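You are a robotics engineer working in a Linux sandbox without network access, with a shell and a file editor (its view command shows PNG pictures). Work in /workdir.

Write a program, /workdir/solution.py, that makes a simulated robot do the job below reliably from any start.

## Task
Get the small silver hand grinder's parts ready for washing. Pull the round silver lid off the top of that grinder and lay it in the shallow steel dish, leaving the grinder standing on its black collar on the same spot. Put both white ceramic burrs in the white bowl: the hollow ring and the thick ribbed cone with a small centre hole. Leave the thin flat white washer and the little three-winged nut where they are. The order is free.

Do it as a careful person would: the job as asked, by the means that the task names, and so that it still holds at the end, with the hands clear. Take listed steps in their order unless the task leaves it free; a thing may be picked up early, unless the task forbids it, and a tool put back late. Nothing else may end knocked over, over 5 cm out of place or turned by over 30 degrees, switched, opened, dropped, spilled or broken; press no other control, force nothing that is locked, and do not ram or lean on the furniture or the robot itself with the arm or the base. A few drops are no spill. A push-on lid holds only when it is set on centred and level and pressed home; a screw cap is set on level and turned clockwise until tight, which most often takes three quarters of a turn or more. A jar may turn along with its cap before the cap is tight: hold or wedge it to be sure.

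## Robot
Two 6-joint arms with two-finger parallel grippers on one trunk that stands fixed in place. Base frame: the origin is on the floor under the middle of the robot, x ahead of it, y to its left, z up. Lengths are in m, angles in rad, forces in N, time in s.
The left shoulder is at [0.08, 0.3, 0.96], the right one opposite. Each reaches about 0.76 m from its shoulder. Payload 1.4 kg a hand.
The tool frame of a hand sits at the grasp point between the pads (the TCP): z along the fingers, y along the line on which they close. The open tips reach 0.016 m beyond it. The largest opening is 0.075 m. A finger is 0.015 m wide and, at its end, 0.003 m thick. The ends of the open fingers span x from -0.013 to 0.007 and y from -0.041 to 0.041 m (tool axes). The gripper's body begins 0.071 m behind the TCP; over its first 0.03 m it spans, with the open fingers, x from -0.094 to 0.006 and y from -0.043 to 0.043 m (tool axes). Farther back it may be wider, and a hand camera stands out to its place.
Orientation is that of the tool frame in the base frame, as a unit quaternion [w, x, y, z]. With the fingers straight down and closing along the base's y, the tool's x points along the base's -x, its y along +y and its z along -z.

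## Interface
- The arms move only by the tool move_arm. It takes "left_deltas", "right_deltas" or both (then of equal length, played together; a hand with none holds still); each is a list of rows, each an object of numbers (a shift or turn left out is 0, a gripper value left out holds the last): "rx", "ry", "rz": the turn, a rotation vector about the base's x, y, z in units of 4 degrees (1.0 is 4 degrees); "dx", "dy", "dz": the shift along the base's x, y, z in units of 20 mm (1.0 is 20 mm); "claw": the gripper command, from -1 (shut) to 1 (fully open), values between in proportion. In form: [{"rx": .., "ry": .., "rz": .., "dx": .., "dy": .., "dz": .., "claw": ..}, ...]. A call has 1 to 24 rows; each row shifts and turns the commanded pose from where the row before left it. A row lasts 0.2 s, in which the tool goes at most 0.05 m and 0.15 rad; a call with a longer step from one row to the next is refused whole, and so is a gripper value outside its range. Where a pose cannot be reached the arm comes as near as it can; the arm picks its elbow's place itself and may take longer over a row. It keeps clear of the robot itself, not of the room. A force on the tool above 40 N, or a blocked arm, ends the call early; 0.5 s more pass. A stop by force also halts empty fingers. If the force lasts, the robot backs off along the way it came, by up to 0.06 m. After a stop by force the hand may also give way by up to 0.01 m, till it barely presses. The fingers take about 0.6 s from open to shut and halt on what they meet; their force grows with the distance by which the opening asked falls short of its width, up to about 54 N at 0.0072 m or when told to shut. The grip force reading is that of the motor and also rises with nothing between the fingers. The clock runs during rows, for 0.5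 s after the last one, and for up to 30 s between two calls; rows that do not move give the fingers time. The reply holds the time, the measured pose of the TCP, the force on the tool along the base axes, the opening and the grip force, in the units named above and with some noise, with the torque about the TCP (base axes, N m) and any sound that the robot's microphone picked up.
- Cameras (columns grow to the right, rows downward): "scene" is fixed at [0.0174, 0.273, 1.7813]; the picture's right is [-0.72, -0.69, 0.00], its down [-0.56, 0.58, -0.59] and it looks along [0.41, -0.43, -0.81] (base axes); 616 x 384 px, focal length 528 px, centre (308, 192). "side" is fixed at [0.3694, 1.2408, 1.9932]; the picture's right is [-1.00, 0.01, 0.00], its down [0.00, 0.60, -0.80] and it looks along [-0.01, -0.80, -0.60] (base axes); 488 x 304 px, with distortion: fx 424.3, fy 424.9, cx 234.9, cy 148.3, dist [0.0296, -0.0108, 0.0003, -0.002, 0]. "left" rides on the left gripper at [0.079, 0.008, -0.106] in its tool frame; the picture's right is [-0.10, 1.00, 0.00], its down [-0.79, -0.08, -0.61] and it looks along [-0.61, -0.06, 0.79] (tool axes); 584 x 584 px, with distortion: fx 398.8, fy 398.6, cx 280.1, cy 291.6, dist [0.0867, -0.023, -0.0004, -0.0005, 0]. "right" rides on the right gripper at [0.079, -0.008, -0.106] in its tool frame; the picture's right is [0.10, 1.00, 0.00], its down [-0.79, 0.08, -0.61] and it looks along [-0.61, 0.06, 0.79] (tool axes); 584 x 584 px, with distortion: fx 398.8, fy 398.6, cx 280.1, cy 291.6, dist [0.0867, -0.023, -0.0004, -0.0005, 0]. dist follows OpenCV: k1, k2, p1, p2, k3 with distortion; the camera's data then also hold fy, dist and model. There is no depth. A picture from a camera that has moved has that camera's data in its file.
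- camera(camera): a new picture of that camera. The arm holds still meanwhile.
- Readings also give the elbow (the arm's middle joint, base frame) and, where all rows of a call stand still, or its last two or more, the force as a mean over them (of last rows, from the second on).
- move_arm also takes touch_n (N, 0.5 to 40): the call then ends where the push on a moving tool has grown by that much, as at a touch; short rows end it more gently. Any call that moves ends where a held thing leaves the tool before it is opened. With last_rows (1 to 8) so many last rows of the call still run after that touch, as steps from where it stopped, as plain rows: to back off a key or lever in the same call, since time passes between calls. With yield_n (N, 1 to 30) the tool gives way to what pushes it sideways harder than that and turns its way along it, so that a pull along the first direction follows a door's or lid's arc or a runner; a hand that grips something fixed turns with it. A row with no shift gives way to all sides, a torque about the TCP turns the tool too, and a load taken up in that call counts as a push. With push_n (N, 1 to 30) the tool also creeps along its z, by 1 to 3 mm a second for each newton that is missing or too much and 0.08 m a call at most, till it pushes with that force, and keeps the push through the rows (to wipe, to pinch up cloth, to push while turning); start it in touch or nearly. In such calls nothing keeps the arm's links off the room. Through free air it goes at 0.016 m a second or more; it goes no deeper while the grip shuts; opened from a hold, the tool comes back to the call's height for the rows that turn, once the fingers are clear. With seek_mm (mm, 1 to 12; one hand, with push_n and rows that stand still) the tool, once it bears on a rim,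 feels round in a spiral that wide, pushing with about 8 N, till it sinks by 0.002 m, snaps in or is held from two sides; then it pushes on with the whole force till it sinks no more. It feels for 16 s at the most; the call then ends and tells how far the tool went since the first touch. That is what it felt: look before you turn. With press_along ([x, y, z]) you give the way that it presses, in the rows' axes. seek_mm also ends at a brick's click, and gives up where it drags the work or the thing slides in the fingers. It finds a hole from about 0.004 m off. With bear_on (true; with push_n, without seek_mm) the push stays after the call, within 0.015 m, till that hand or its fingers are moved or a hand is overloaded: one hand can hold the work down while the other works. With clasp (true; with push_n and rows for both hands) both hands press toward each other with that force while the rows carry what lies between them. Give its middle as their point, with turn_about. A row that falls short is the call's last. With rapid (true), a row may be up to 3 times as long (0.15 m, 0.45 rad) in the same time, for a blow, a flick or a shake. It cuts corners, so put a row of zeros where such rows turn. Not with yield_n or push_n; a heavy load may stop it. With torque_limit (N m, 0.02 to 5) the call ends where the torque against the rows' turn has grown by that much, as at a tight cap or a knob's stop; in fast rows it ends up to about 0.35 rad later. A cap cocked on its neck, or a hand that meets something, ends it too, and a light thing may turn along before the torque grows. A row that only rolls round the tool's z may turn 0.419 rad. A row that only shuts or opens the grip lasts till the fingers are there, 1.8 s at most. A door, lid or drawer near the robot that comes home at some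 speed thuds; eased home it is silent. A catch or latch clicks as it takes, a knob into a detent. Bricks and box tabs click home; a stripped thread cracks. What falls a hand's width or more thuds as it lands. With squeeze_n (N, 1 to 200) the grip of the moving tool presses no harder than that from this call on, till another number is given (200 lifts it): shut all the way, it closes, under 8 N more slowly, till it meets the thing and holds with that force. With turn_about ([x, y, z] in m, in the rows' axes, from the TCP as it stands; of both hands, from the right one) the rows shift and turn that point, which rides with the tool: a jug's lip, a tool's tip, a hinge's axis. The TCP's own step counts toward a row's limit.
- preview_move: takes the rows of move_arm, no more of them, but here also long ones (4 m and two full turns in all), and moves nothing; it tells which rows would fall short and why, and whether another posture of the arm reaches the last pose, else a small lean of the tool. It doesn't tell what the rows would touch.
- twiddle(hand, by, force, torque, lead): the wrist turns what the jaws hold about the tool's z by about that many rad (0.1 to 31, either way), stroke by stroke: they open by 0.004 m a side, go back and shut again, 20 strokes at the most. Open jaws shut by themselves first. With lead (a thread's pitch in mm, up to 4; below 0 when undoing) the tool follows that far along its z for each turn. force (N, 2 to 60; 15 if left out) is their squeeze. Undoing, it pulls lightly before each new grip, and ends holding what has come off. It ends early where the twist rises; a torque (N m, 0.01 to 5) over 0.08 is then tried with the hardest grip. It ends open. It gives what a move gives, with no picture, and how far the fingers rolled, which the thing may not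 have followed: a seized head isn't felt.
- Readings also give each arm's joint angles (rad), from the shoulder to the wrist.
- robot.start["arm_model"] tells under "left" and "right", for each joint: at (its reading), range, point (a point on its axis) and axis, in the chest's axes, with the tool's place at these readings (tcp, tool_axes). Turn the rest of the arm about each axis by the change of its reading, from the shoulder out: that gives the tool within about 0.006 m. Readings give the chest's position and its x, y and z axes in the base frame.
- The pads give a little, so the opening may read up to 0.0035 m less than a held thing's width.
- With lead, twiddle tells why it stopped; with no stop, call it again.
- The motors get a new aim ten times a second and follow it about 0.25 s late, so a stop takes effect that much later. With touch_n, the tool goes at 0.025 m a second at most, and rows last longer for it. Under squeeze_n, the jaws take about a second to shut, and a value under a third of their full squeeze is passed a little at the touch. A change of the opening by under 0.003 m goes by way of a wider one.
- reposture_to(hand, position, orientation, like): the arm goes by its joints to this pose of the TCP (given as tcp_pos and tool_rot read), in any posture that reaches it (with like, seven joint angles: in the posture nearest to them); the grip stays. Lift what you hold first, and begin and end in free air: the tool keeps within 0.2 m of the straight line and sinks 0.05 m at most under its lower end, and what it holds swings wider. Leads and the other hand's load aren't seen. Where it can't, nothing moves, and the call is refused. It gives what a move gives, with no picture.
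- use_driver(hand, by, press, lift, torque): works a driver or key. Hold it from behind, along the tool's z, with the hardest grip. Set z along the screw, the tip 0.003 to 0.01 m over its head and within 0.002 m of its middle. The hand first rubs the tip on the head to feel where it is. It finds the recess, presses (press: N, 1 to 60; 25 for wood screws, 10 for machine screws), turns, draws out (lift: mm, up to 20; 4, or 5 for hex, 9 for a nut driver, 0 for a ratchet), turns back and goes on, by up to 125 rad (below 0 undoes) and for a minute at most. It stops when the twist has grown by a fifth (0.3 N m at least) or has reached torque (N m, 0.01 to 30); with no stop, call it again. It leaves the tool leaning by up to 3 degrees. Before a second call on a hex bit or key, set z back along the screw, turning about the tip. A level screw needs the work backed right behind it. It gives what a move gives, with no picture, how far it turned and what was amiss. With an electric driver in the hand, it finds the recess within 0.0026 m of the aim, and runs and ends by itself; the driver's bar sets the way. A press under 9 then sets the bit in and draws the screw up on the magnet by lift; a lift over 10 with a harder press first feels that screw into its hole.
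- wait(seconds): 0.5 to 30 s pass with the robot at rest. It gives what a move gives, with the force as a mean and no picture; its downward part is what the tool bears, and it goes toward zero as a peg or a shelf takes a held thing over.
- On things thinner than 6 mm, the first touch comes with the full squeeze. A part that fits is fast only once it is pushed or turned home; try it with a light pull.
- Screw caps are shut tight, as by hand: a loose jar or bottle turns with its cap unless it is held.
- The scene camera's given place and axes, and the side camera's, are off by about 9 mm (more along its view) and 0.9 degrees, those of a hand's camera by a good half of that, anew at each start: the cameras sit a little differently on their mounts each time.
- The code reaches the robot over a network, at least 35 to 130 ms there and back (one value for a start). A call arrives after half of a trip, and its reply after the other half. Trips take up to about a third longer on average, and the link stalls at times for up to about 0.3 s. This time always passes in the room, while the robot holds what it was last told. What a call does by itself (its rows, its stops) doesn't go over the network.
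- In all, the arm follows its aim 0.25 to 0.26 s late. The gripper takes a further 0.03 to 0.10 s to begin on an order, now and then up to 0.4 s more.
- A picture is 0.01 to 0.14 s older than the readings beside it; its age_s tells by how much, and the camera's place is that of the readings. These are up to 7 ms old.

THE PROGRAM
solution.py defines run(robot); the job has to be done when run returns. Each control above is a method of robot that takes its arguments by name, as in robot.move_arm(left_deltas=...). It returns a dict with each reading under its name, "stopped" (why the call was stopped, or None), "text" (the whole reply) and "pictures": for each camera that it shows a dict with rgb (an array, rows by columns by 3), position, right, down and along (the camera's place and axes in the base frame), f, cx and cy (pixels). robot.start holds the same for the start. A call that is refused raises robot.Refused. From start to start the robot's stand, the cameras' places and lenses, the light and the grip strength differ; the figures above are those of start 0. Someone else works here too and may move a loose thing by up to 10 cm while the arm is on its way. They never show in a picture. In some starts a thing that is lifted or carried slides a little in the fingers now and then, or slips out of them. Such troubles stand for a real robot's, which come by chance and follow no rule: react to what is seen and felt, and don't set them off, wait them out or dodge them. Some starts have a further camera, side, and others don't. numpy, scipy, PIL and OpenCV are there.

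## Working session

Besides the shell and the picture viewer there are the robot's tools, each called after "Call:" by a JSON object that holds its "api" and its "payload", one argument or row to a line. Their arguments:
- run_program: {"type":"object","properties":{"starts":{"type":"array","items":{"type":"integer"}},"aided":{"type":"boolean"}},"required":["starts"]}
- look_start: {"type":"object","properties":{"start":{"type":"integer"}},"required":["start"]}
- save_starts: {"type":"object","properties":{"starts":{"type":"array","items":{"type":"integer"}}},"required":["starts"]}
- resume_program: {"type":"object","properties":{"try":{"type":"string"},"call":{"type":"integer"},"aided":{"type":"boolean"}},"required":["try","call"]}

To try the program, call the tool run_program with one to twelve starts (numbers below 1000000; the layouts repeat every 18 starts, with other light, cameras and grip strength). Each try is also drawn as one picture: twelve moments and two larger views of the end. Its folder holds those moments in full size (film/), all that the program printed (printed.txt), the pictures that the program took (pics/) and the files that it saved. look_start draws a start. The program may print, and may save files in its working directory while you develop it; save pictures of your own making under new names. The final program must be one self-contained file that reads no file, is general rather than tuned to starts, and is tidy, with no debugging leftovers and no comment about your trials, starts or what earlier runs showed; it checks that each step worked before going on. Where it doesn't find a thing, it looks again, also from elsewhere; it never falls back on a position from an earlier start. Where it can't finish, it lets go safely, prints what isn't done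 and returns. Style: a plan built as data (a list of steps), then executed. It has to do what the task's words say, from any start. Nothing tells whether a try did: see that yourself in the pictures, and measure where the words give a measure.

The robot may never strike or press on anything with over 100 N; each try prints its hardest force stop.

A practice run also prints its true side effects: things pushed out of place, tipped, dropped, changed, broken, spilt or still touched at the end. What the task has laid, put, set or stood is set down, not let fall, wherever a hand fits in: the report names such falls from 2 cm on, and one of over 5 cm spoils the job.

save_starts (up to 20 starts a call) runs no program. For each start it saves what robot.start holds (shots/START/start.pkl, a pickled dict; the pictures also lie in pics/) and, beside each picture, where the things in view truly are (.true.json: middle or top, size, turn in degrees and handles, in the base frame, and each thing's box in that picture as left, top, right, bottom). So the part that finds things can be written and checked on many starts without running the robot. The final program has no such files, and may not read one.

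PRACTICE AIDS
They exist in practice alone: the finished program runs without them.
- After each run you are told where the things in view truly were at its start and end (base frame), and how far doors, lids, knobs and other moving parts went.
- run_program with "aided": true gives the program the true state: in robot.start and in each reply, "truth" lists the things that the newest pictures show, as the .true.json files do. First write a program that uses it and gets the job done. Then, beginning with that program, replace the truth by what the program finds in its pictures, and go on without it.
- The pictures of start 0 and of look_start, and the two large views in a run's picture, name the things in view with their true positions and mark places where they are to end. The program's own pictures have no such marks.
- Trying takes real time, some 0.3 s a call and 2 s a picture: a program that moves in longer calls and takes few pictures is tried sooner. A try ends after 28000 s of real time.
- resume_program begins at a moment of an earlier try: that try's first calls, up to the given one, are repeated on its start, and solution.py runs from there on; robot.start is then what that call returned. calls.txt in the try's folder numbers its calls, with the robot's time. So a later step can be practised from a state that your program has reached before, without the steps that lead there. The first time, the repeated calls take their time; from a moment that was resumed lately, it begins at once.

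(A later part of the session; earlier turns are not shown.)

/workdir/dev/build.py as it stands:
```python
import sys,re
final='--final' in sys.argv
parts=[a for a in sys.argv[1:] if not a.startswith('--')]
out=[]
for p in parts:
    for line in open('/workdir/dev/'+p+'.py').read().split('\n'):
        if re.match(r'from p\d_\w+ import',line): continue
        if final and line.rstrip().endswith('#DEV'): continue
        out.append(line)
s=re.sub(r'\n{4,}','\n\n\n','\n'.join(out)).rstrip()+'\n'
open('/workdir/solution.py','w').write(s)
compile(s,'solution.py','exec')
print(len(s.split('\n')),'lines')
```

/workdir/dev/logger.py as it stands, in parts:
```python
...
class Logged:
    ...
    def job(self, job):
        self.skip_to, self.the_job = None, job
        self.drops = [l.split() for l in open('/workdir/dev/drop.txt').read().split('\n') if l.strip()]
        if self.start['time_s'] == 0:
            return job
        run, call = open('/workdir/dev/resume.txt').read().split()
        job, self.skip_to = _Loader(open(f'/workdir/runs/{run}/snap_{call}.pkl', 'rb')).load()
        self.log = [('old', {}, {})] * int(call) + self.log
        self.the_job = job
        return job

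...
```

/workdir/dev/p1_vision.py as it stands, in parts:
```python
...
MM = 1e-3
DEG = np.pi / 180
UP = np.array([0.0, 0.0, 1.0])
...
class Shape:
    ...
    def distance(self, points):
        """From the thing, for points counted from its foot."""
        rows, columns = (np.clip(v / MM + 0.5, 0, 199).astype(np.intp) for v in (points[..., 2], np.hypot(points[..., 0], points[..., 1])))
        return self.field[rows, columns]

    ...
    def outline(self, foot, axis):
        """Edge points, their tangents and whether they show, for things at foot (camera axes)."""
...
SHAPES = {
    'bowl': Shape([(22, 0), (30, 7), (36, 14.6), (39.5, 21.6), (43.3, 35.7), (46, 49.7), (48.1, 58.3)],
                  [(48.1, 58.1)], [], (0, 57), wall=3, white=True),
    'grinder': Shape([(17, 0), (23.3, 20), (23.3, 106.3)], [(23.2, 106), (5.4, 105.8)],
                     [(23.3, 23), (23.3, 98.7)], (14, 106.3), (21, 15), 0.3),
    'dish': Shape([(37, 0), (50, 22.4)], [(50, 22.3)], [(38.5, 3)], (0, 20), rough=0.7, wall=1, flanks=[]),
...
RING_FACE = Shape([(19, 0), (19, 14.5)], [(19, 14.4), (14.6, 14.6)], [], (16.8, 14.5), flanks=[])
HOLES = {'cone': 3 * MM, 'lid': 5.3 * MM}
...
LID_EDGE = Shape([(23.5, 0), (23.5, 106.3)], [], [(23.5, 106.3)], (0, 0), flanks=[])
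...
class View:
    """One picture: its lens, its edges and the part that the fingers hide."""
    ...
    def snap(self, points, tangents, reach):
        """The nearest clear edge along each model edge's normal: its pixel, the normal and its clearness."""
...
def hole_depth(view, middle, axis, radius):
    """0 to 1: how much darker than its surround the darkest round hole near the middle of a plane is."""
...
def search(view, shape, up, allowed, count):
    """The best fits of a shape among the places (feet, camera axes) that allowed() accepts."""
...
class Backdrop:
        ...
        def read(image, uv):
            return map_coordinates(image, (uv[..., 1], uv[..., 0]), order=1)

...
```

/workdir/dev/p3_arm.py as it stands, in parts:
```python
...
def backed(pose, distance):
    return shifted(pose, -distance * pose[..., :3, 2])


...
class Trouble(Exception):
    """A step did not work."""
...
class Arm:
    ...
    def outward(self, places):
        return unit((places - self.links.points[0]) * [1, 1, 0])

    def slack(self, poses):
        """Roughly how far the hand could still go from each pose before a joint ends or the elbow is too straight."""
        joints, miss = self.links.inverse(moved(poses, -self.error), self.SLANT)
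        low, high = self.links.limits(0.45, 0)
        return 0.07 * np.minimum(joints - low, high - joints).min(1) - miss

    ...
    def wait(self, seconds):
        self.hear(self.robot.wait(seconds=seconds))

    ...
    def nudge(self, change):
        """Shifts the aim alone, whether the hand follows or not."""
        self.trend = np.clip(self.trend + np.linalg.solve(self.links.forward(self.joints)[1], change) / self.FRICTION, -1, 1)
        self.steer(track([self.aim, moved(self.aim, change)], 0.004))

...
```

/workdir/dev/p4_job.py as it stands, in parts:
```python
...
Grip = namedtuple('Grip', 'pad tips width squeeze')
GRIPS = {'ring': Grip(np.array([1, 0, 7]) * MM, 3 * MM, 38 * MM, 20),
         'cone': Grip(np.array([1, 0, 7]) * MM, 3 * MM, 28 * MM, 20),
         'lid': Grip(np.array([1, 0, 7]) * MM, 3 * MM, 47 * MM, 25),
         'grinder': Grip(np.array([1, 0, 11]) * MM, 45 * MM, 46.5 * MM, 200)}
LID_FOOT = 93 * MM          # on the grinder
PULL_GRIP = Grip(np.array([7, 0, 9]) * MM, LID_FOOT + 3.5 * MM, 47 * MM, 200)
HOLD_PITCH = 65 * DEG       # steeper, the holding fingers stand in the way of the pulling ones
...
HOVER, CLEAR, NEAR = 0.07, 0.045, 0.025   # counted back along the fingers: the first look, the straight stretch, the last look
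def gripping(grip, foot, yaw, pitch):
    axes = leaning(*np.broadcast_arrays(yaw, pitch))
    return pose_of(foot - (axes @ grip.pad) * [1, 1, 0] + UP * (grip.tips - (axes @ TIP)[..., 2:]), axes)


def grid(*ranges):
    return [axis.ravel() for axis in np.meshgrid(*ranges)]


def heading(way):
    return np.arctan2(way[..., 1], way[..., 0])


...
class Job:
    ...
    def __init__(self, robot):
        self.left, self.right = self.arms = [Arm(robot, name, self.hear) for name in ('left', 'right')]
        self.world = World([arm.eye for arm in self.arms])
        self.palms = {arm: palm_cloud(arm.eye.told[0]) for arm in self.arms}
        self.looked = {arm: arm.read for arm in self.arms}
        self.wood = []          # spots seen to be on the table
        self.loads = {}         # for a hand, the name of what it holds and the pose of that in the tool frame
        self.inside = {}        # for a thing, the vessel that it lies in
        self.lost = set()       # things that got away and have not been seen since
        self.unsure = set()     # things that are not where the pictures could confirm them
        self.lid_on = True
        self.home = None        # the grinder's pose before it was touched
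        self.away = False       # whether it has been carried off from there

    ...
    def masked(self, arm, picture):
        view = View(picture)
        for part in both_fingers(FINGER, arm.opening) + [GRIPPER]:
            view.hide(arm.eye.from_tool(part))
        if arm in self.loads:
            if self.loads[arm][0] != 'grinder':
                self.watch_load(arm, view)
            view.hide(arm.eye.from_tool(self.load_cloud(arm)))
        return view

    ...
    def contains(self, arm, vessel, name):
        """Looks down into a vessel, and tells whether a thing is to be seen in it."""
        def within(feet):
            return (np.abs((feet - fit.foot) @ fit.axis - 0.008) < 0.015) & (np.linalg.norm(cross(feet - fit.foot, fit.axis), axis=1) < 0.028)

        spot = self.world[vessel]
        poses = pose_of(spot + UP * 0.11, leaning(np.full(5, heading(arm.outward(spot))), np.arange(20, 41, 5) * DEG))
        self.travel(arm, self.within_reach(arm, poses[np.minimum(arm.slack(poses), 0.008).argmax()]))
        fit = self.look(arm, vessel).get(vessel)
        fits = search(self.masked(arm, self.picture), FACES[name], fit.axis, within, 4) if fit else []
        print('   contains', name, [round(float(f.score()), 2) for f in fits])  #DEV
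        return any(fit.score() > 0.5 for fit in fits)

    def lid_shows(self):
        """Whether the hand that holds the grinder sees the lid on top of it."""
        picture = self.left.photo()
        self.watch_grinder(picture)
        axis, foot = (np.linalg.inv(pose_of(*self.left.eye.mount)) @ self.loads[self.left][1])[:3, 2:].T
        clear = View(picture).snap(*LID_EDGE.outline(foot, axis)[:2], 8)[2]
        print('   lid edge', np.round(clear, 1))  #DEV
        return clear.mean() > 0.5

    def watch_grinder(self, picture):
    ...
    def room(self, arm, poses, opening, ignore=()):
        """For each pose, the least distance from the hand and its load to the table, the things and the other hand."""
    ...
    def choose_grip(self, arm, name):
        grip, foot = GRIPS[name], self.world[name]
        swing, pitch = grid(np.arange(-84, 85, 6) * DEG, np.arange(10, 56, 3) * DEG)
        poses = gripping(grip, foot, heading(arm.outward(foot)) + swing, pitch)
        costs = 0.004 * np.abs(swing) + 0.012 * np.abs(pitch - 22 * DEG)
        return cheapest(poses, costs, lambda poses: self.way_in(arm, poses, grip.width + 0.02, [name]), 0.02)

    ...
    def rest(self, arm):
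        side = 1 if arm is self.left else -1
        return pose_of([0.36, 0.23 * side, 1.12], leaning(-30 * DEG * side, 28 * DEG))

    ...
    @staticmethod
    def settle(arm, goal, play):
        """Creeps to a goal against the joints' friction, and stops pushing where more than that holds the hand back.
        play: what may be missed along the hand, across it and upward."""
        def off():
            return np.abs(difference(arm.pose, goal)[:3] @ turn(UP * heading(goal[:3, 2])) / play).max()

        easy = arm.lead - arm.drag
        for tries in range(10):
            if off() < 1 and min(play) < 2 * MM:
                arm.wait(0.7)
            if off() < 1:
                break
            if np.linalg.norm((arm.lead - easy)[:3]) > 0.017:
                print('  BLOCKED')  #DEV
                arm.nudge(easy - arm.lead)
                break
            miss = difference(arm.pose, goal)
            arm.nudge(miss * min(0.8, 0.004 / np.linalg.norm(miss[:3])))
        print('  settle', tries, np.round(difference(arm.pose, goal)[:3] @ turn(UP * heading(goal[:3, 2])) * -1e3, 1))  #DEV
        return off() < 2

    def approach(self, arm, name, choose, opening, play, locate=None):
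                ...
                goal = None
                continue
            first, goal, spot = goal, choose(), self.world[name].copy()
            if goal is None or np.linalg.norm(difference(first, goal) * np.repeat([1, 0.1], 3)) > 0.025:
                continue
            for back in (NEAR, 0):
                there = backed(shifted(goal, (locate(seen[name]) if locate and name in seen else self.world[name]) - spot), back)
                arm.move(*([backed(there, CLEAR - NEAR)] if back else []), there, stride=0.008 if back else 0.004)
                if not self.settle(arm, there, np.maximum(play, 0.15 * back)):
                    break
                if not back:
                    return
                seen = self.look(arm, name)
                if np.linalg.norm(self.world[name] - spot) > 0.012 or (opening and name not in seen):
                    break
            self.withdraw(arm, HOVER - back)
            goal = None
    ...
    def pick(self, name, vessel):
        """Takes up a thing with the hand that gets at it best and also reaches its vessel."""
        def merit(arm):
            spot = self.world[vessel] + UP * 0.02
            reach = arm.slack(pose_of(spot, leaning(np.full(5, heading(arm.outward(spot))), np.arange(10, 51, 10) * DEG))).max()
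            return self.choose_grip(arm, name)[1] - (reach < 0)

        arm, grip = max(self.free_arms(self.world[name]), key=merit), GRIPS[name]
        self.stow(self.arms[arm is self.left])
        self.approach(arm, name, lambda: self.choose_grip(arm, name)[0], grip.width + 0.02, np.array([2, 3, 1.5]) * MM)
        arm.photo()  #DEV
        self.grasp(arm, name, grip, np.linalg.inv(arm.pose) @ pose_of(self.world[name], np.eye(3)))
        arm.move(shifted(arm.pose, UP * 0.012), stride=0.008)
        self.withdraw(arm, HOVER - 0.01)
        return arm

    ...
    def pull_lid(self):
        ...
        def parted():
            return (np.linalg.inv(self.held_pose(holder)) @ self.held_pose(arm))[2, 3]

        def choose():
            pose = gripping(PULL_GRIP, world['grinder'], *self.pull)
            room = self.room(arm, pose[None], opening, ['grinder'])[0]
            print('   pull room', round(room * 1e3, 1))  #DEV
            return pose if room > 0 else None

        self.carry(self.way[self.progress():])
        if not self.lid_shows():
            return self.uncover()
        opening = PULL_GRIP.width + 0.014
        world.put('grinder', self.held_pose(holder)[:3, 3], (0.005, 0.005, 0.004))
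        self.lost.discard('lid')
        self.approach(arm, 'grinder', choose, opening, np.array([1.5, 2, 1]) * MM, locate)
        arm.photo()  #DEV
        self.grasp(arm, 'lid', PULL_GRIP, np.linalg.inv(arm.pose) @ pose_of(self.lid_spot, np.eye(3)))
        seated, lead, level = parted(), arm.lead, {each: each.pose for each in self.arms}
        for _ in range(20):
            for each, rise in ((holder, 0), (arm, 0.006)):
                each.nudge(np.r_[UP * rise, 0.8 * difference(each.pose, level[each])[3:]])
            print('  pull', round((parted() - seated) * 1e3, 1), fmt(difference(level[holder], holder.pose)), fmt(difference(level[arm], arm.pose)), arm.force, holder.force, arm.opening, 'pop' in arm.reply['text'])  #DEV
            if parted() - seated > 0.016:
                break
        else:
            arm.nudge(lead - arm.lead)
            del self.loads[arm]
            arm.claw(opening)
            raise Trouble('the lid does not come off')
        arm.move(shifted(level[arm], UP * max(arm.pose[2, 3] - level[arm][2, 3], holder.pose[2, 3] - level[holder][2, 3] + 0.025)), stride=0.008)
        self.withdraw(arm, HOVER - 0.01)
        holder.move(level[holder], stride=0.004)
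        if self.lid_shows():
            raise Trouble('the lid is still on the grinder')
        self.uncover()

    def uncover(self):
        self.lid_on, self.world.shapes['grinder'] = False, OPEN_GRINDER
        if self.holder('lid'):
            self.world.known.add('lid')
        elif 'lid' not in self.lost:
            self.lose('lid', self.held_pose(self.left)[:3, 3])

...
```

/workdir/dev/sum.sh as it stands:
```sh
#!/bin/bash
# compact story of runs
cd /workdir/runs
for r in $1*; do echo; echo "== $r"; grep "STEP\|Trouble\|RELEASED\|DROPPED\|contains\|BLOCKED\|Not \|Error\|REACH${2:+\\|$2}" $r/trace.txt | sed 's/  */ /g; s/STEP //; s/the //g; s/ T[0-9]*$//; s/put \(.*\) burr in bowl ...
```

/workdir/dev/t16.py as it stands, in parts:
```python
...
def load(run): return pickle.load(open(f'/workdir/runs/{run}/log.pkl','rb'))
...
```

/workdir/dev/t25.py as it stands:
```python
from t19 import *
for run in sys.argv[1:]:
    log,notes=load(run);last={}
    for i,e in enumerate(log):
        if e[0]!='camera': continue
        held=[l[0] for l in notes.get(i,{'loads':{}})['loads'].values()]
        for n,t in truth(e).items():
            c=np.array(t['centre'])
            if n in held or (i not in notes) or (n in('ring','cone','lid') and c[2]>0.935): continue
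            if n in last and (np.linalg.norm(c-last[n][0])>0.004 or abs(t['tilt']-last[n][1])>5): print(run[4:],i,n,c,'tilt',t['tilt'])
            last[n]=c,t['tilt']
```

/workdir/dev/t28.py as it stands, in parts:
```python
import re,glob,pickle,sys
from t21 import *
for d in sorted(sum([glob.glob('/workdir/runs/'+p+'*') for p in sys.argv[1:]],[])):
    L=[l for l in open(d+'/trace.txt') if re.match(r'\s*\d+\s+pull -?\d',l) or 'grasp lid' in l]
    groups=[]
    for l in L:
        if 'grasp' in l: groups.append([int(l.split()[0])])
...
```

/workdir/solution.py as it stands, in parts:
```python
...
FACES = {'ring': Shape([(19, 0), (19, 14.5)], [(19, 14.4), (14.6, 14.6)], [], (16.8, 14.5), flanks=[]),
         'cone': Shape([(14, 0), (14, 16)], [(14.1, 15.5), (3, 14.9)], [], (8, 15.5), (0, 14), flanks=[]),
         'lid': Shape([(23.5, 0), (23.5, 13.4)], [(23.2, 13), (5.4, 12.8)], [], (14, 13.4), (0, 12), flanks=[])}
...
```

View /workdir/dev/z.png

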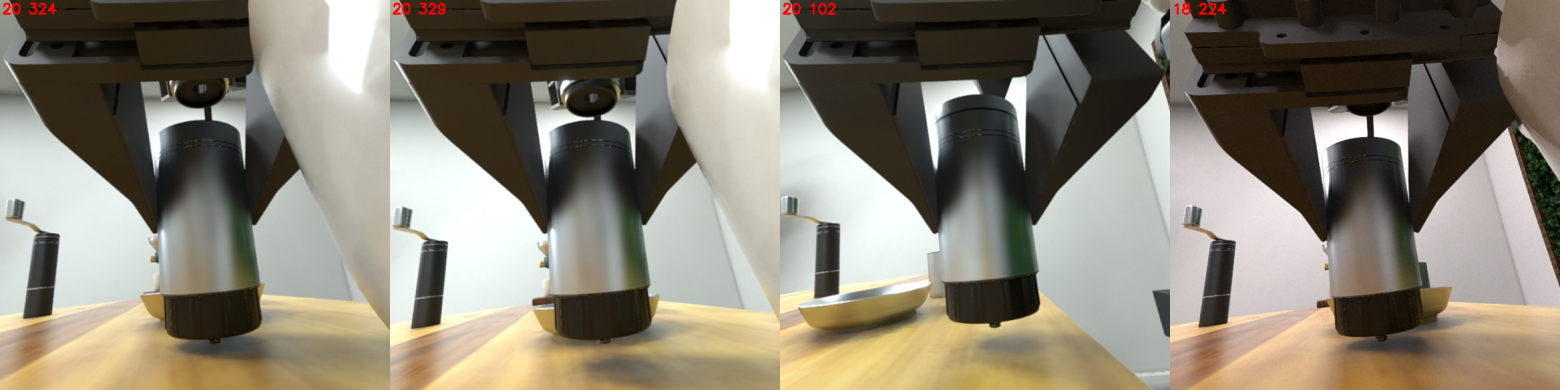

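```bash
cd /workdir/dev; python3 - <<'E'
s=open('p4_job.py').read()
def rep(a,b):
    global s
    assert s.count(a)==1,(a,s.count(a))
    s=s.replace(a,b)
rep("PULL_GRIP = Grip(np.array([7, 0, 9]) * MM, LID_FOOT + 3.5 * MM, 47 * MM, 200)","PULL_GRIP = Grip(np.array([7, 0, 10.5]) * MM, LID_FOOT + 5.3 * MM, 47 * MM, 200)    # lower, the tips pinch the body too")
rep('''        fits = search(self.masked(arm, self.picture), FACES[name], fit.axis, within, 4) if fit else []
        print('   contains', name, [round(float(f.score()), 2) for f in fits])  #DEV
        return any(fit.score() > 0.5 for fit in fits)
''','''        if not fit:
            return False
        view = self.masked(arm, self.picture)
        if name in HOLES:
            score = hole_depth(view, fit.foot + 0.021 * fit.axis, fit.axis, HOLES[name])
        else:
            score = max([face.score() for face in search(view, RING_FACE, fit.axis, within, 4)], default=0)
        print('   contains', name, round(float(score), 2))  #DEV
        return score > 0.48
''')
rep('''    def settle(arm, goal, play):
        """Creeps to a goal against the joints' friction, and stops pushing where more than that holds the hand back.
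        play: what may be missed along the hand, across it and upward."""''','''    def settle(arm, goal, play, push=0.03):
        """Creeps to a goal against the joints' friction, and gives up where an aim so far beyond it does not help.
        play: what may be missed along the hand, across it and upward."""''')
rep("if np.linalg.norm((arm.lead - easy)[:3]) > 0.017:","if np.linalg.norm((arm.lead - easy)[:3]) > push:")
rep("if not self.settle(arm, there, np.maximum(play, 0.15 * back)):","if not self.settle(arm, there, np.maximum(play, 0.15 * back), 0.017 if arm in self.loads and not back else 0.03):")
rep('''        if not self.lid_shows():
            return self.uncover()
''','''        if 'lid' in self.lost and not self.lid_shows():
            return self.uncover()
''')
rep('''        if self.lid_shows():
            raise Trouble('the lid is still on the grinder')
''','')
rep("pose = gripping(PULL_GRIP, world['grinder'], *self.pull)","pose = gripping(PULL_GRIP, world['grinder'] + UP * self.higher, *self.pull)")
rep('''        self.lid_on = True
''','''        self.lid_on = True
        self.higher = 0.0       # how much higher the lid is taken since it has held fast
''')
rep('''            if parted() - seated > 0.016:
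                break
        else:
            arm.nudge(lead - arm.lead)
''','''            if parted() - seated > 0.016:
                break
        arm.wait(0.5)
        if parted() - seated < 0.013:
            self.higher = min(self.higher + 1.5 * MM, 3 * MM)
            arm.nudge(lead - arm.lead)
''')
open('p4_job.py','w').write(s)
E
sed -n '/def pull_lid/,/def uncover/p' p4_job.py | tail -28; python3 - <<'E'
import pickle
log=pickle.load(open('/workdir/runs/026_start21/log.pkl','rb'))
print([t for t in log[0][2]['truth'] if t['name'] in('small coffee grinder','steel parts dish','small grinder lid')])
E
```

```text
        if 'lid' in self.lost and not self.lid_shows():
            return self.uncover()
        opening = PULL_GRIP.width + 0.014
        world.put('grinder', self.held_pose(holder)[:3, 3], (0.005, 0.005, 0.004))
        self.lost.discard('lid')
        self.approach(arm, 'grinder', choose, opening, np.array([1.5, 2, 1]) * MM, locate)
        arm.photo()  #DEV
        self.grasp(arm, 'lid', PULL_GRIP, np.linalg.inv(arm.pose) @ pose_of(self.lid_spot, np.eye(3)))
        seated, lead, level = parted(), arm.lead, {each: each.pose for each in self.arms}
        for _ in range(20):
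            for each, rise in ((holder, 0), (arm, 0.006)):
                each.nudge(np.r_[UP * rise, 0.8 * difference(each.pose, level[each])[3:]])
            print('  pull', round((parted() - seated) * 1e3, 1), fmt(difference(level[holder], holder.pose)), fmt(difference(level[arm], arm.pose)), arm.force, holder.force, arm.opening, 'pop' in arm.reply['text'])  #DEV
            if parted() - seated > 0.016:
                break
        arm.wait(0.5)
        if parted() - seated < 0.013:
            self.higher = min(self.higher + 1.5 * MM, 3 * MM)
            arm.nudge(lead - arm.lead)
            del self.loads[arm]
            arm.claw(opening)
            raise Trouble('the lid does not come off')
        arm.move(shifted(level[arm], UP * max(arm.pose[2, 3] - level[arm][2, 3], holder.pose[2, 3] - level[holder][2, 3] + 0.025)), stride=0.008)
        self.withdraw(arm, HOVER - 0.01)
        holder.move(level[holder], stride=0.004)
        self.uncover()

    def uncover(self):
[{'name': 'small coffee grinder', 'centre': [0.53, -0.07, 0.961], 'size': [0.047, 0.047, 0.076], 'yaw': 90.0, 'tilt': 0, 'foot_top_z': [0.923, 0.999]}, {'name': 'steel parts dish', 'centre': [0.46, -0.19, 0.912], 'size': [0.1, 0.098, 0.024], 'yaw': 90.0, 'tilt': 0, 'foot_top_z': [0.9, 0.923]}, {'name': 'small grinder lid', 'centre': [0.53, -0.07, 1.0], 'size': [0.047, 0.047, 0.013], 'yaw': 90.0, 'tilt': 0, 'foot_top_z': [0.993, 1.007]}]
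```

```bash
cd /workdir/dev; python3 - <<'E'
s=open('logger.py').read()
s=s.replace('''        if self.start['time_s'] == 0:''','''        rng = np.random.default_rng(int(self.start['pictures']['left']['rgb'].sum()) if 'left' in self.start['pictures'] else 0)
        for d in self.drops:
            if '-' in d[1]: d[1] = rng.integers(int(d[1][0]), int(d[1][2]) + 1)
            if d[2] == 'r': d[2] = rng.uniform(0.2, 1)
        if self.start['time_s'] == 0:''')
open('logger.py','w').write(s)
s=open('p4_job.py').read()
a='''        clear = View(picture).snap(*LID_EDGE.outline(foot, axis)[:2], 8)[2]
        print('   lid edge', np.round(clear, 1))  #DEV
        return clear.mean() > 0.5
'''
assert a in s
s=s.replace(a,'''        view = View(picture)
        clear = [view.snap(*LID_EDGE.outline(foot + proud * axis, axis)[:2], 8)[2].mean() for proud in (0, 4 * MM)]
        print('   lid edge', np.round(clear, 2))  #DEV
        return max(clear) > 0.55
''')
open('p4_job.py','w').write(s)
E
printf 'ring 1-2 r\ncone 2 r\nlid 1-2 r\n' > drop.txt; python3 build.py p1_vision p2_world p3_arm p4_job logger
```

```text
1605 lines
```

Call:
{"api": "run_program", "payload": {
  "starts": [19,20,24,25],
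  "aided": true
}}

```text
start 19: the program ran to its end; ended at 492 s after 276 calls; force stops 0; side effects: none; picture: runs/027_start19/film.png
truly, at the start (base frame, m): small coffee grinder middle [0.63, -0.07, 0.961], turned 90.0 degrees; small grinder cone burr middle [0.64, 0.05, 0.908], turned 90.0 degrees; white cupping bowl middle [0.53, 0.03, 0.929], turned 90.0 degrees; small grinder ring burr middle [0.6, 0.13, 0.907], turned 90.0 degrees; small grinder catch cup middle [0.515, -0.296, 0.926], turned 90.0 degrees; steel parts dish middle [0.56, -0.19, 0.912], turned 90.0 degrees; dark roast jar middle [0.5, -0.64, 0.947], turned 90.0 degrees; coffee press middle [0.54, 0.63, 0.986], turned 110.0 degrees; dark roast jar lid middle [0.5, -0.64, 0.996], turned 90.0 degrees; small grinder lid middle [0.63, -0.07, 1.0], turned 90.0 degrees; plunger middle [0.549, 0.605, 1.023], turned 110.0 degrees
truly, at the end (base frame, m): small coffee grinder middle [0.63, -0.068, 0.961], turned 90.0 degrees; small grinder cone burr middle [0.602, 0.065, 0.908], turned 90.0 degrees; white cupping bowl middle [0.53, 0.03, 0.929], turned 90.0 degrees; small grinder ring burr middle [0.532, 0.03, 0.914], turned 84.0 degrees; small grinder catch cup middle [0.515, -0.296, 0.926], turned 90.0 degrees; small grinder lid middle [0.559, -0.19, 0.913], turned -50.0 degrees; steel parts dish middle [0.561, -0.19, 0.912], turned 90.0 degrees; plunger middle [0.549, 0.605, 1.023], turned 110.0 degrees
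truly, parts that move: small grinder crank knob turns from 0 (shut) to 360 (open) degrees: -0 at the start, -0 to -0 on the way, -0 at the end; small grinder shaft turns from 0 (shut) to 360 (open) degrees: -0 at the start, -0.3 to -0 on the way, -0.3 at the end; tall grinder crank knob turns from 0 (shut) to 360 (open) degrees: 0 at the start, 0 to 0 on the way, 0 at the end

start 20: the program ran to its end; ended at 485 s after 249 calls; force stops 0; side effects: none; picture: runs/027_start20/film.png
truly, at the start (base frame, m): small coffee grinder middle [0.58, -0.07, 0.961], turned 90.0 degrees; small grinder cone burr middle [0.59, 0.05, 0.908], turned 90.0 degrees; white cupping bowl middle [0.48, 0.03, 0.929], turned 90.0 degrees; small grinder ring burr middle [0.55, 0.13, 0.907], turned 90.0 degrees; small grinder catch cup middle [0.465, -0.296, 0.926], turned 90.0 degrees; steel parts dish middle [0.51, -0.19, 0.912], turned 90.0 degrees; dark roast jar middle [0.45, -0.64, 0.947], turned 90.0 degrees; small grinder lid middle [0.58, -0.07, 1.0], turned 90.0 degrees; coffee press middle [0.49, 0.63, 0.986], turned 110.0 degrees; dark roast jar lid middle [0.45, -0.64, 0.996], turned 90.0 degrees; plunger middle [0.499, 0.605, 1.023], turned 110.0 degrees
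truly, at the end (base frame, m): small coffee grinder middle [0.581, -0.067, 0.961], turned 91.0 degrees; small grinder cone burr middle [0.483, 0.029, 0.915], turned 139.0 degrees; white cupping bowl middle [0.48, 0.03, 0.929], turned 90.0 degrees; small grinder ring burr middle [0.482, 0.029, 0.914], turned 78.0 degrees; small grinder catch cup middle [0.465, -0.296, 0.926], turned 90.0 degrees; small grinder lid middle [0.504, -0.182, 0.913], turned 2.0 degrees; steel parts dish middle [0.505, -0.183, 0.912], turned 90.0 degrees; plunger middle [0.499, 0.605, 1.023], turned 110.0 degrees; coffee press middle [0.49, 0.63, 0.986], turned 110.0 degrees; dark roast jar lid middle [0.45, -0.64, 0.996], turned 90.0 degrees
truly, parts that move: small grinder crank knob turns from 0 (shut) to 360 (open) degrees: -0 at the start, -0 to -0 on the way, -0 at the end; small grinder shaft turns from 0 (shut) to 360 (open) degrees: -0 at the start, -0.2 to 0.7 on the way, 0.7 at the end

start 24: the program ran to its end; ended at 347 s after 196 calls; force stops 0; side effects: none; picture: runs/027_start24/film.png
truly, at the start (base frame, m): small coffee grinder middle [0.53, -0.07, 0.961], turned 90.0 degrees; small grinder cone burr middle [0.54, 0.05, 0.908], turned 90.0 degrees; white cupping bowl middle [0.43, 0.03, 0.929], turned 90.0 degrees; small grinder ring burr middle [0.5, 0.13, 0.907], turned 90.0 degrees; dark roast jar lid middle [0.4, -0.64, 0.996], turned 90.0 degrees; dark roast jar middle [0.4, -0.64, 0.947], turned 90.0 degrees; small grinder catch cup middle [0.415, -0.296, 0.926], turned 90.0 degrees; plunger middle [0.449, 0.605, 1.023], turned 110.0 degrees; coffee press middle [0.44, 0.63, 0.986], turned 110.0 degrees; light roast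 jar lid middle [0.44, -0.75, 0.996], turned 90.0 degrees; light roast jar middle [0.44, -0.75, 0.947], turned 90.0 degrees; steel parts dish middle [0.46, -0.19, 0.912], turned 90.0 degrees; small grinder lid middle [0.53, -0.07, 1.0], turned 90.0 degrees
truly, at the end (base frame, m): small coffee grinder middle [0.529, -0.069, 0.961], turned 90.0 degrees; small grinder cone burr middle [0.432, 0.057, 0.928], turned 100.0 degrees; white cupping bowl middle [0.43, 0.03, 0.929], turned 90.0 degrees; small grinder ring burr middle [0.428, 0.03, 0.914], turned 89.0 degrees; small grinder catch cup middle [0.415, -0.296, 0.926], turned 90.0 degrees; small grinder lid middle [0.46, -0.189, 0.913], turned 142.0 degrees; steel parts dish middle [0.46, -0.19, 0.912], turned 90.0 degrees; plunger middle [0.449, 0.605, 1.023], turned 110.0 degrees; coffee press middle [0.44, 0.63, 0.986], turned 110.0 degrees; small grinder crank knob middle [0.748, -0.169, 0.923], turned to -0.0 degrees (shut 0.0, open 360.0); dark roast jar lid middle [0.4, -0.64, 0.996], turned 90.0 degrees; small grinder click washer middle [0.675, 0.008, 0.902], turned 105.0 degrees
truly, parts that move: small grinder crank knob turns from 0 (shut) to 360 (open) degrees: -0 at the start, -0 to -0 on the way, -0 at the end; small grinder shaft turns from 0 (shut) to 360 (open) degrees: -0 at the start, -0.4 to -0 on the way, -0.4 at the end; tall grinder crank knob turns from 0 (shut) to 360 (open) degrees: 0 at the start, 0 to 0 on the way, 0 at the end

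start 25: the program ran to its end; ended at 459 s after 243 calls; force stops 0; side effects: none; picture: runs/027_start25/film.png
truly, at the start (base frame, m): small coffee grinder middle [0.63, -0.07, 0.961], turned 90.0 degrees; small grinder cone burr middle [0.64, 0.05, 0.908], turned 90.0 degrees; white cupping bowl middle [0.53, 0.03, 0.929], turned 90.0 degrees; small grinder ring burr middle [0.6, 0.13, 0.907], turned 90.0 degrees; small grinder catch cup middle [0.515, -0.296, 0.926], turned 90.0 degrees; steel parts dish middle [0.56, -0.19, 0.912], turned 90.0 degrees; dark roast jar middle [0.5, -0.64, 0.947], turned 90.0 degrees; coffee press middle [0.54, 0.63, 0.986], turned 110.0 degrees; dark roast jar lid middle [0.5, -0.64, 0.996], turned 90.0 degrees; small grinder lid middle [0.63, -0.07, 1.0], turned 90.0 degrees; plunger middle [0.549, 0.605, 1.023], turned 110.0 degrees
truly, at the end (base frame, m): small coffee grinder middle [0.631, -0.069, 0.961], turned 90.0 degrees; small grinder cone burr middle [0.603, 0.066, 0.908], turned 89.0 degrees; white cupping bowl middle [0.53, 0.03, 0.929], turned 90.0 degrees; small grinder ring burr middle [0.53, 0.03, 0.914], turned 130.0 degrees; small grinder catch cup middle [0.515, -0.296, 0.926], turned 90.0 degrees; small grinder lid middle [0.561, -0.19, 0.913], turned -48.0 degrees; steel parts dish middle [0.56, -0.19, 0.912], turned 90.0 degrees; plunger middle [0.549, 0.605, 1.023], turned 110.0 degrees; dark roast jar lid middle [0.5, -0.64, 0.996], turned 90.0 degrees
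truly, parts that move: small grinder crank knob turns from 0 (shut) to 360 (open) degrees: -0 at the start, -0 to -0 on the way, -0 at the end; small grinder shaft turns from 0 (shut) to 360 (open) degrees: -0 at the start, -0.1 to -0 on the way, -0.1 at the end; tall grinder crank knob turns from 0 (shut) to 360 (open) degrees: 0 at the start, 0 to 0 on the way, 0 at the end
```

```bash
cd /workdir/dev; ./sum.sh 027 '' 70; python3 t28.py 027 | cut -c1-110; python3 t25.py 027_start19 027_start20 027_start24 027_start25
```

```text
== 027_start19
 0 find things| 14 RING| 42 DROPPED ring at [0.5747, 0.1369, 0.9979]| 43 Trouble: ring has slipped from left hand.| 47 RING| 82 contains ring 0.39| 82 Trouble: ring is not to be seen in bowl.| 86 CONE|107 DROPPED cone at [0.5918, 0.0629, 1.0231]|108 Trouble: cone has slipped from left hand.|112 CONE|114 contains cone 0.03|129 Trouble: left hand cannot get at cone.|130 hold grinder|144 pull lid off|192 lay lid in dish|192 DROPPED lid at [0.4893, -0.2127, 0.995]|193 Trouble: lid has slipped from right hand.|197 bring grinder back|215 stand grinder on its spot|229 RELEASED 0 [-0.1 2.1 0.4 0.3 0.5 -0. ] jump [ 1.7 -0.8 2.6 -0. -0.|231 RING|233 contains ring 0.74|236 CONE|236 Trouble: left hand cannot get at cone.|237 CONE|237 Trouble: left hand cannot get at cone.|238 lay lid in dish|240 contains lid -0.0|268 contains lid 0.8|268 CONE|271 Trouble: left hand cannot get at cone.|272 CONE|272 Trouble: left hand cannot get at cone.|273 Not done: CONE.|273 Not confirmed: that grinder is where it belongs.|
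== 027_start20
 0 find things| 14 RING| 25 DROPPED ring at [0.5017, 0.1475, 1.0159]| 26 Trouble: ring has slipped from left hand.| 30 RING| 63 contains ring 0.78| 63 CONE| 77 DROPPED cone at [0.5182, 0.0911, 1.0262]| 78 Trouble: cone has slipped from left hand.| 82 CONE| 84 contains cone 0.08|114 contains cone 0.71|114 hold grinder|127 pull lid off|173 lay lid in dish|173 DROPPED lid at [0.4136, -0.173, 1.0497]|174 Trouble: lid has slipped from right hand.|178 bring grinder back|197 stand grinder on its spot|212 RELEASED 0 [ 0.6 2.7 -0. -0.1 0.3 0.5] jump [ 0.2 -0.3 1.1 -0.1 0.|214 lay lid in dish|243 contains lid 0.66|
== 027_start24
 0 find things| 14 RING| 30 DROPPED ring at [0.4398, 0.1539, 0.972]| 31 Trouble: ring has slipped from left hand.| 35 RING| 60 contains ring 0.82| 60 CONE| 75 DROPPED cone at [0.4217, 0.0506, 1.0246]| 76 Trouble: cone has slipped from left hand.| 80 CONE| 82 contains cone 0.61| 85 hold grinder| 93 pull lid off|127 DROPPED lid at [0.4714, -0.1271, 1.0624]|128 Trouble: lid has slipped from right hand.|132 pull lid off|137 bring grinder back|143 stand grinder on its spot|151 RELEASED 0 [-0.8 2.3 0.2 0.3 -0.2 0.4] jump [-0.4 -0.8 2.1 -0.1 -0|153 lay lid in dish|190 contains lid 0.83|
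== 027_start25
 0 find things| 14 RING| 30 DROPPED ring at [0.5696, 0.0739, 1.0351]| 31 Trouble: ring has slipped from left hand.| 35 RING| 37 contains ring 0.26| 68 contains ring 0.68| 68 CONE| 82 DROPPED cone at [0.5958, 0.0647, 1.008]| 83 Trouble: cone has slipped from left hand.| 87 CONE| 89 contains cone 0.11| 99 Trouble: left hand cannot get at cone.|103 hold grinder|111 pull lid off|162 DROPPED lid at [0.4518, -0.1325, 1.0778]|163 Trouble: lid has slipped from right hand.|167 pull lid off|170 bring grinder back|185 stand grinder on its spot|200 RELEASED 0 [ 0.6 0.7 0.1 -0.1 -0.2 0.1] jump [ 0.9 -0.3 2.1 -0.1 -|202 CONE|205 Trouble: left hand cannot get at cone.|209 CONE|209 Trouble: left hand cannot get at cone.|210 lay lid in dish|235 contains lid 0.6|235 CONE|238 Trouble: left hand cannot get at cone.|239 CONE|239 Trouble: left hand cannot get at cone.|240 Not done: CONE.|
027_start19 steps 3 holder [-0.4, -0.1, 0.1] F -1.2 -2.5 parted 6.4 19.9 pop [1] after [0.2, -0.0, 0.0, 0.1] r
027_start20 steps 5 holder [0.3, -1.3, 2.6] F -2.3 -0.1 parted 7.3 21.3 pop [3] after [2.2, 0.2, -0.1, 0.2] re
027_start24 steps 3 holder [-0.7, 0.0, 0.9] F -1.8 -1.1 parted -0.1 16.3 pop [] after [-0.1, -0.1, 0.2, -0.3] 
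027_start25 steps 4 holder [-0.1, -0.1, -0.1] F -3.8 -0.5 parted 7.0 19.7 pop [] after [-0.2, 0.0, 0.0, 0.0] r
start19 47 ring [0.584 0.135 0.907] tilt 0
start19 82 ring [0.532 0.03  0.914] tilt 0
start19 112 cone [0.602 0.065 0.908] tilt 0
start19 268 lid [ 0.559 -0.19   0.913] tilt 0
start20 30 ring [0.526 0.137 0.907] tilt 0
start20 63 ring [0.482 0.029 0.914] tilt 0
start20 82 cone [0.544 0.097 0.908] tilt 0
start20 114 cone [0.483 0.029 0.915] tilt 1
start20 243 lid [ 0.504 -0.182  0.913] tilt 0
start20 243 dish [ 0.505 -0.183  0.912] tilt 0
start24 19 ring [0.454 0.151 0.907] tilt 0
start24 35 ring [0.449 0.153 0.907] tilt 0
start24 60 ring [0.428 0.03  0.914] tilt 0
start24 80 cone [0.432 0.057 0.928] tilt 15
start24 190 lid [ 0.46  -0.189  0.913] tilt 0
start25 19 ring [0.682 0.08  0.907] tilt 0
start25 35 ring [0.613 0.088 0.907] tilt 0
start25 68 ring [0.53  0.03  0.914] tilt 0
start25 87 cone [0.603 0.066 0.908] tilt 0
start25 235 lid [ 0.561 -0.19   0.913] tilt 180
```

```bash
cd /workdir/dev; cat > t32.py <<'E'
import sys,pickle,time,builtins
import p4_job,p3_arm,p2_world,p1_vision
from p4_job import *
class L(pickle.Unpickler):
    def persistent_load(self,key):
        if key=='LOG': return None
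        if key.startswith('shape '): return SHAPES[key[6:]]
        return getattr(p4_job,key)
    def find_class(self,m,n):
        return getattr(p4_job,n) if hasattr(p4_job,n) and not m.startswith(('numpy','builtins','scipy')) else super().find_class(m,n)
def snap(run,call): return L(open(f'/workdir/runs/{run}/snap_{call}.pkl','rb')).load()[0]
if __name__=='__main__':
    job=snap('027_start19',236);W=job.world
    print({n:np.round(W[n],3) for n in W.known},job.inside)
    for arm in job.arms:
        grip,foot=GRIPS['cone'],W['cone']
        swing,pitch=grid(np.arange(-120,121,6)*DEG,np.arange(-5,70,3)*DEG);yaw=heading(arm.outward(foot))+swing
        poses=gripping(grip,foot,yaw,pitch)
        sl=np.minimum(arm.slack(poses),arm.slack(backed(poses,CLEAR)))
        for op in (0.02,0.01):
            rm=np.min([job.room(arm,backed(poses,b),grip.width+op,['cone'])+0.05*b for b in (0,0.015,0.03,CLEAR)],0)
            m=np.minimum(sl,rm);k=np.argsort(-m)[:3]
            print(arm.name,op,[(round(swing[i]/DEG),round(yaw[i]/DEG),round(pitch[i]/DEG),round(sl[i]*1e3,1),round(rm[i]*1e3,1)) for i in k])
E
python3 t32.py
```

```text
{'grinder': array([ 0.625, -0.072,  0.9  ]), 'cone': array([0.599, 0.061, 0.9  ]), 'cup': array([ 0.505, -0.297,  0.9  ]), 'washer': array([ 0.78 , -0.002,  0.899]), 'dish': array([ 0.552, -0.193,  0.901]), 'bowl': array([0.527, 0.027, 0.9  ])} {'ring': 'bowl'}
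left 0.02 [(-30, -54, 40, np.float64(28.4), np.float64(0.0)), (-36, -60, 40, np.float64(21.0), np.float64(0.0)), (-18, -42, 40, np.float64(37.3), np.float64(0.0))]
left 0.01 [(-54, -78, 49, np.float64(10.8), np.float64(3.0)), (-54, -78, 52, np.float64(20.9), np.float64(3.0)), (-48, -72, 52, np.float64(35.1), np.float64(2.2))]
right 0.02 [(12, 46, 55, np.float64(40.1), np.float64(0.0)), (6, 40, 55, np.float64(41.5), np.float64(0.0)), (0, 34, 55, np.float64(41.5), np.float64(0.0))]
right 0.01 [(12, 46, 55, np.float64(40.1), np.float64(0.0)), (6, 40, 55, np.float64(41.5), np.float64(0.0)), (0, 34, 55, np.float64(41.5), np.float64(0.0))]
```

```bash
cd /workdir/dev; cat > t33.py <<'E'
from t32 import *
job=snap('027_start19',236);W=job.world;arm=job.left
grip,foot=GRIPS['cone'],W['cone']
S,P=np.arange(-96,97,12),np.arange(0,70,7)
swing,pitch=grid(S*DEG,P*DEG);yaw=heading(arm.outward(foot))+swing
poses=gripping(grip,foot,yaw,pitch)
sl=np.minimum(arm.slack(poses),arm.slack(backed(poses,CLEAR))).reshape(len(P),-1)
rm=np.min([job.room(arm,backed(poses,b),grip.width+0.012,['cone'])+0.05*b for b in (0,0.015,0.03,CLEAR)],0).reshape(len(P),-1)
print('yaw ',*['%7d'%(s+heading(arm.outward(foot))/DEG) for s in S])
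for p,a,b in zip(P,sl,rm): print('%4d'%p,*['%4.0f/%2.0f'%(max(x*1e3,-99),y*1e3) for x,y in zip(a,b)])
print(np.round(arm.links.range,2))
E
python3 t33.py
```

```text
yaw     -119    -107     -95     -83     -71     -59     -47     -35     -23     -11       0      12      24      36      48      60      72
   0  -99/ 0  -99/ 0  -99/ 0  -99/ 0  -99/ 0  -99/ 0  -99/ 0  -99/ 0  -99/ 3  -99/11  -99/19  -99/24  -99/28  -99/25  -99/19  -99/12  -99/ 4
   7  -99/ 0  -99/ 0  -99/ 0  -99/ 0  -99/ 0  -99/ 0  -99/ 0  -99/ 0  -99/ 0  -99/ 5  -99/13  -99/18  -99/23  -99/19  -99/14  -99/ 6  -99/ 0
  14  -99/ 0  -99/ 0  -99/ 0  -99/ 0  -99/ 0  -99/ 0  -99/ 0  -99/ 0  -99/ 0  -99/ 0  -99/ 7  -99/12  -99/17  -99/13  -99/ 8  -99/ 1  -99/ 0
  21  -99/ 0  -99/ 0  -99/ 0  -99/ 0  -99/ 0  -99/ 0  -99/ 0  -99/ 0  -99/ 0  -99/ 0  -99/ 2  -99/ 6  -99/11  -99/ 7  -99/ 2  -99/ 0  -99/ 0
  28  -99/ 2  -99/ 0  -99/ 0  -99/ 0  -99/ 0  -99/ 0  -99/ 0  -99/ 0  -99/ 0  -99/ 0  -99/ 0  -99/ 0  -99/ 5  -99/ 0  -99/ 0  -99/ 0  -99/ 0
  35  -99/ 6  -99/ 2  -99/ 0  -99/ 0  -99/ 0  -29/ 0   14/ 0   22/ 0   24/ 0   22/ 0   13/ 0  -35/ 0  -99/ 1  -99/ 0  -99/ 0  -99/ 0  -99/ 0
  42  -99/11  -99/ 6  -99/ 2  -99/ 0    2/ 0   28/ 0   40/ 0   46/ 0   48/ 0   46/ 0   39/ 0   28/ 0   -0/ 0  -99/ 0  -99/ 0  -99/ 0  -99/ 0
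  49  -99/12  -99/11  -99/ 6  -99/ 3   28/ 1   46/ 0   57/ 0   62/ 0   64/ 0   62/ 0   57/ 0   46/ 0   27/ 0  -99/ 0  -99/ 0  -99/ 0  -99/ 0
  56  -99/-1  -99/-1  -99/-1    2/-1   43/-1   60/-1   70/-1   76/-1   77/-1   76/-1   70/-1   60/-1   43/-1   -4/-1  -99/-1  -99/-1  -99/-1
  63  -99/-15  -99/-15  -99/-15   23/-15   44/-15   57/-15   73/-15   84/-15   82/-15   84/-15   70/-15   54/-15   41/-15   21/-15  -99/-15  -99/-15  -99/-15
[[-2.58  3.02]
 [-1.54  2.06]
 [ 0.03  3.05]
 [-1.54  1.54]
 [ 0.03  3.11]
 [-2.06  2.06]]
```

```bash
cd /workdir/dev; sed -i 's/grip.width + 0.02, \[name\]), 0.02)/grip.width + GAP, [name]), 0.02)/; s/grip.width + 0.02, np.array(\[2, 3, 1.5\]) \* MM)/grip.width + GAP, np.array([2, 2.5, 1.5]) * MM)/; s/opening = PULL_GRIP.width + 0.014/opening = PULL_GRIP.width + GAP/' p4_job.py; sed -i 's/^SKIM = 10 \* MM .*/&\nGAP = 14 * MM               # how much wider than a thing the fingers are opened for it/' p4_job.py; grep -n "GAP" p4_job.py | cut -c1-140; cat > t34.py <<'E'
from t32 import *
from multiprocessing import Pool
job=snap('027_start19',236);W=job.world
BASE={'grinder':(0.63,-0.07),'cone':(0.64,0.05),'ring':(0.6,0.13),'bowl':(0.53,0.03),'dish':(0.56,-0.19),'cup':(0.515,-0.296),'washer':(0.775,0.008)}
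def setup(ox,name):
    W.known=set(BASE);W.shapes=dict(SHAPES);job.inside={} if name=='ring' else {'ring':'bowl'}
    for n,p in BASE.items(): W.x[W.slots[n]]=(p[0]+ox,p[1],0.9)
    for a in job.arms: a.error=np.zeros(6);a.read=job.rest(a)
def cell(a):
    ox,name,x,y=a;setup(ox,name);p=np.array([x+ox,y,0.9])
    if min(W.shapes[n].distance(p+[0,0,0.014]-W[n]) for n in BASE if n!=name and n not in job.inside)<SHAPES[name].radius or np.hypot(x-0.53,y-0.03)<0.05 or np.hypot(x-0.56,y+0.19)<0.05: return ' .'
    W.x[W.slots[name]]=p
    for arm,c in zip(job.arms,'LR'):
        if job.choose_grip(arm,name)[0] is not None: return ' '+c.lower()
    return ' X'
if __name__=='__main__':
    xs,ys=np.arange(0.76,0.43,-0.02),np.arange(0.21,-0.14,-0.02)
    with Pool(2) as pool:
        maps=[np.array(pool.map(cell,[(ox,name,x,y) for x in xs for y in ys])).reshape(len(xs),-1) for ox,name in ((0,'cone'),(0,'ring'),(-0.1,'cone'))]
    for k,x in enumerate(xs): print('%.2f'%x,'  |'.join(''.join(m[k]) for m in maps))
E
time timeout 570 python3 t34.py
```

```text
35:GAP = 14 * MM               # how much wider than a thing the fingers are opened for it
292:        return cheapest(poses, costs, lambda poses: self.way_in(arm, poses, grip.width + GAP, [name]), 0.02)
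490:        self.approach(arm, name, lambda: self.choose_grip(arm, name)[0], grip.width + GAP, np.array([2, 2.5, 1.5]) * MM)
607:        opening = PULL_GRIP.width + GAP
0.76  X X X X X X X X X X . X X X X X X X  | X X X X X X X X X . . . X X X X X X  | l l l l l l l l l l . r r r r r r r
0.74  X X X X X X X X X X X X X X X X X X  | X X X X X X X X X X X X X X X X X X  | l l l l l l l l l l l l l l r r r r
0.72  l l l l X X X X X X X X X X X X X X  | l l l l X X X X X X X X X X X X X X  | l l l l l l l l l l l l l l l r r r
0.70  l l l l l l l X X X X X X X X X r r  | l l l l l l l X X X X X X X X X X r  | l l l l l l l l l l l l l l X r r r
0.68  l l l l l l l l l l X X X X X X X r  | l l l l l l l l l l X X X X X X X r  | l l l l l l l l l l l l l X X X r r
0.66  l l l l l l l l l l l l X . . . X r  | l l l l l l l . . . l X X . . . X r  | l l l l l l l l l l l l l . . . r r
0.64  l l l l l l l l l l X X X . . . X r  | l l l l l l l . . . X X . . . . . r  | l l l l l l l l l l l l l . . . r r
0.62  l l l l l l l l l X X X X . . . r r  | l l l l l l l . . . X X . . . . . r  | l l l l l l l l l l l l l . . . r r
0.60  l l l l l l l l X X X X X . . . r r  | l l l l l l l X X X X X X . . . r r  | l l l l l l l l l l l X X . . . l r
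0.58  l l l l l l l X X . X X X r l l l r  | l l l l l l l X . . . X X r l l l .  | l l l l l l l X X . X X X l l l l r
0.56  l l l l l l l . . . . . r r l l l .  | l l l l l l l . . . . . r r l l l .  | l l l l l l l . . . . . r l l l l .
0.54  l l l l l l l . . . . . r l l l l l  | l l l l l l l . . . . . r r l l l .  | l l l l l l l . . . . . r l l l l l
0.52  l l l l l l l . . . . . r l l l l l  | l l l l l l l . . . . . r r l l l l  | l l l l l l l . . . . . r l l l l l
0.50  l l l l l l l . . . . . l l l l l l  | l l l l l l l . . . . . l l l l l l  | l l l l l l l . . . . . l l l l l l
0.48  l l l l l l l l l . l l l l l l l l  | l l l l l l l l . . . l l l l l l l  | l l l l l l l l l . l l l l l l l l
0.46  l l l l l l l l l l l l l l l l l l  | l l l l l l l l l l l l l l l l l l  | l l l l l l l l l l l l l l l l l l
0.44  l l l l l l l l l l l l l l l l l l  | l l l l l l l l l l l l l l l l l l  | l l l l l l l l l l l l l l l l l l
real	1m36.159s
user	3m1.417s
sys	0m5.757s
```

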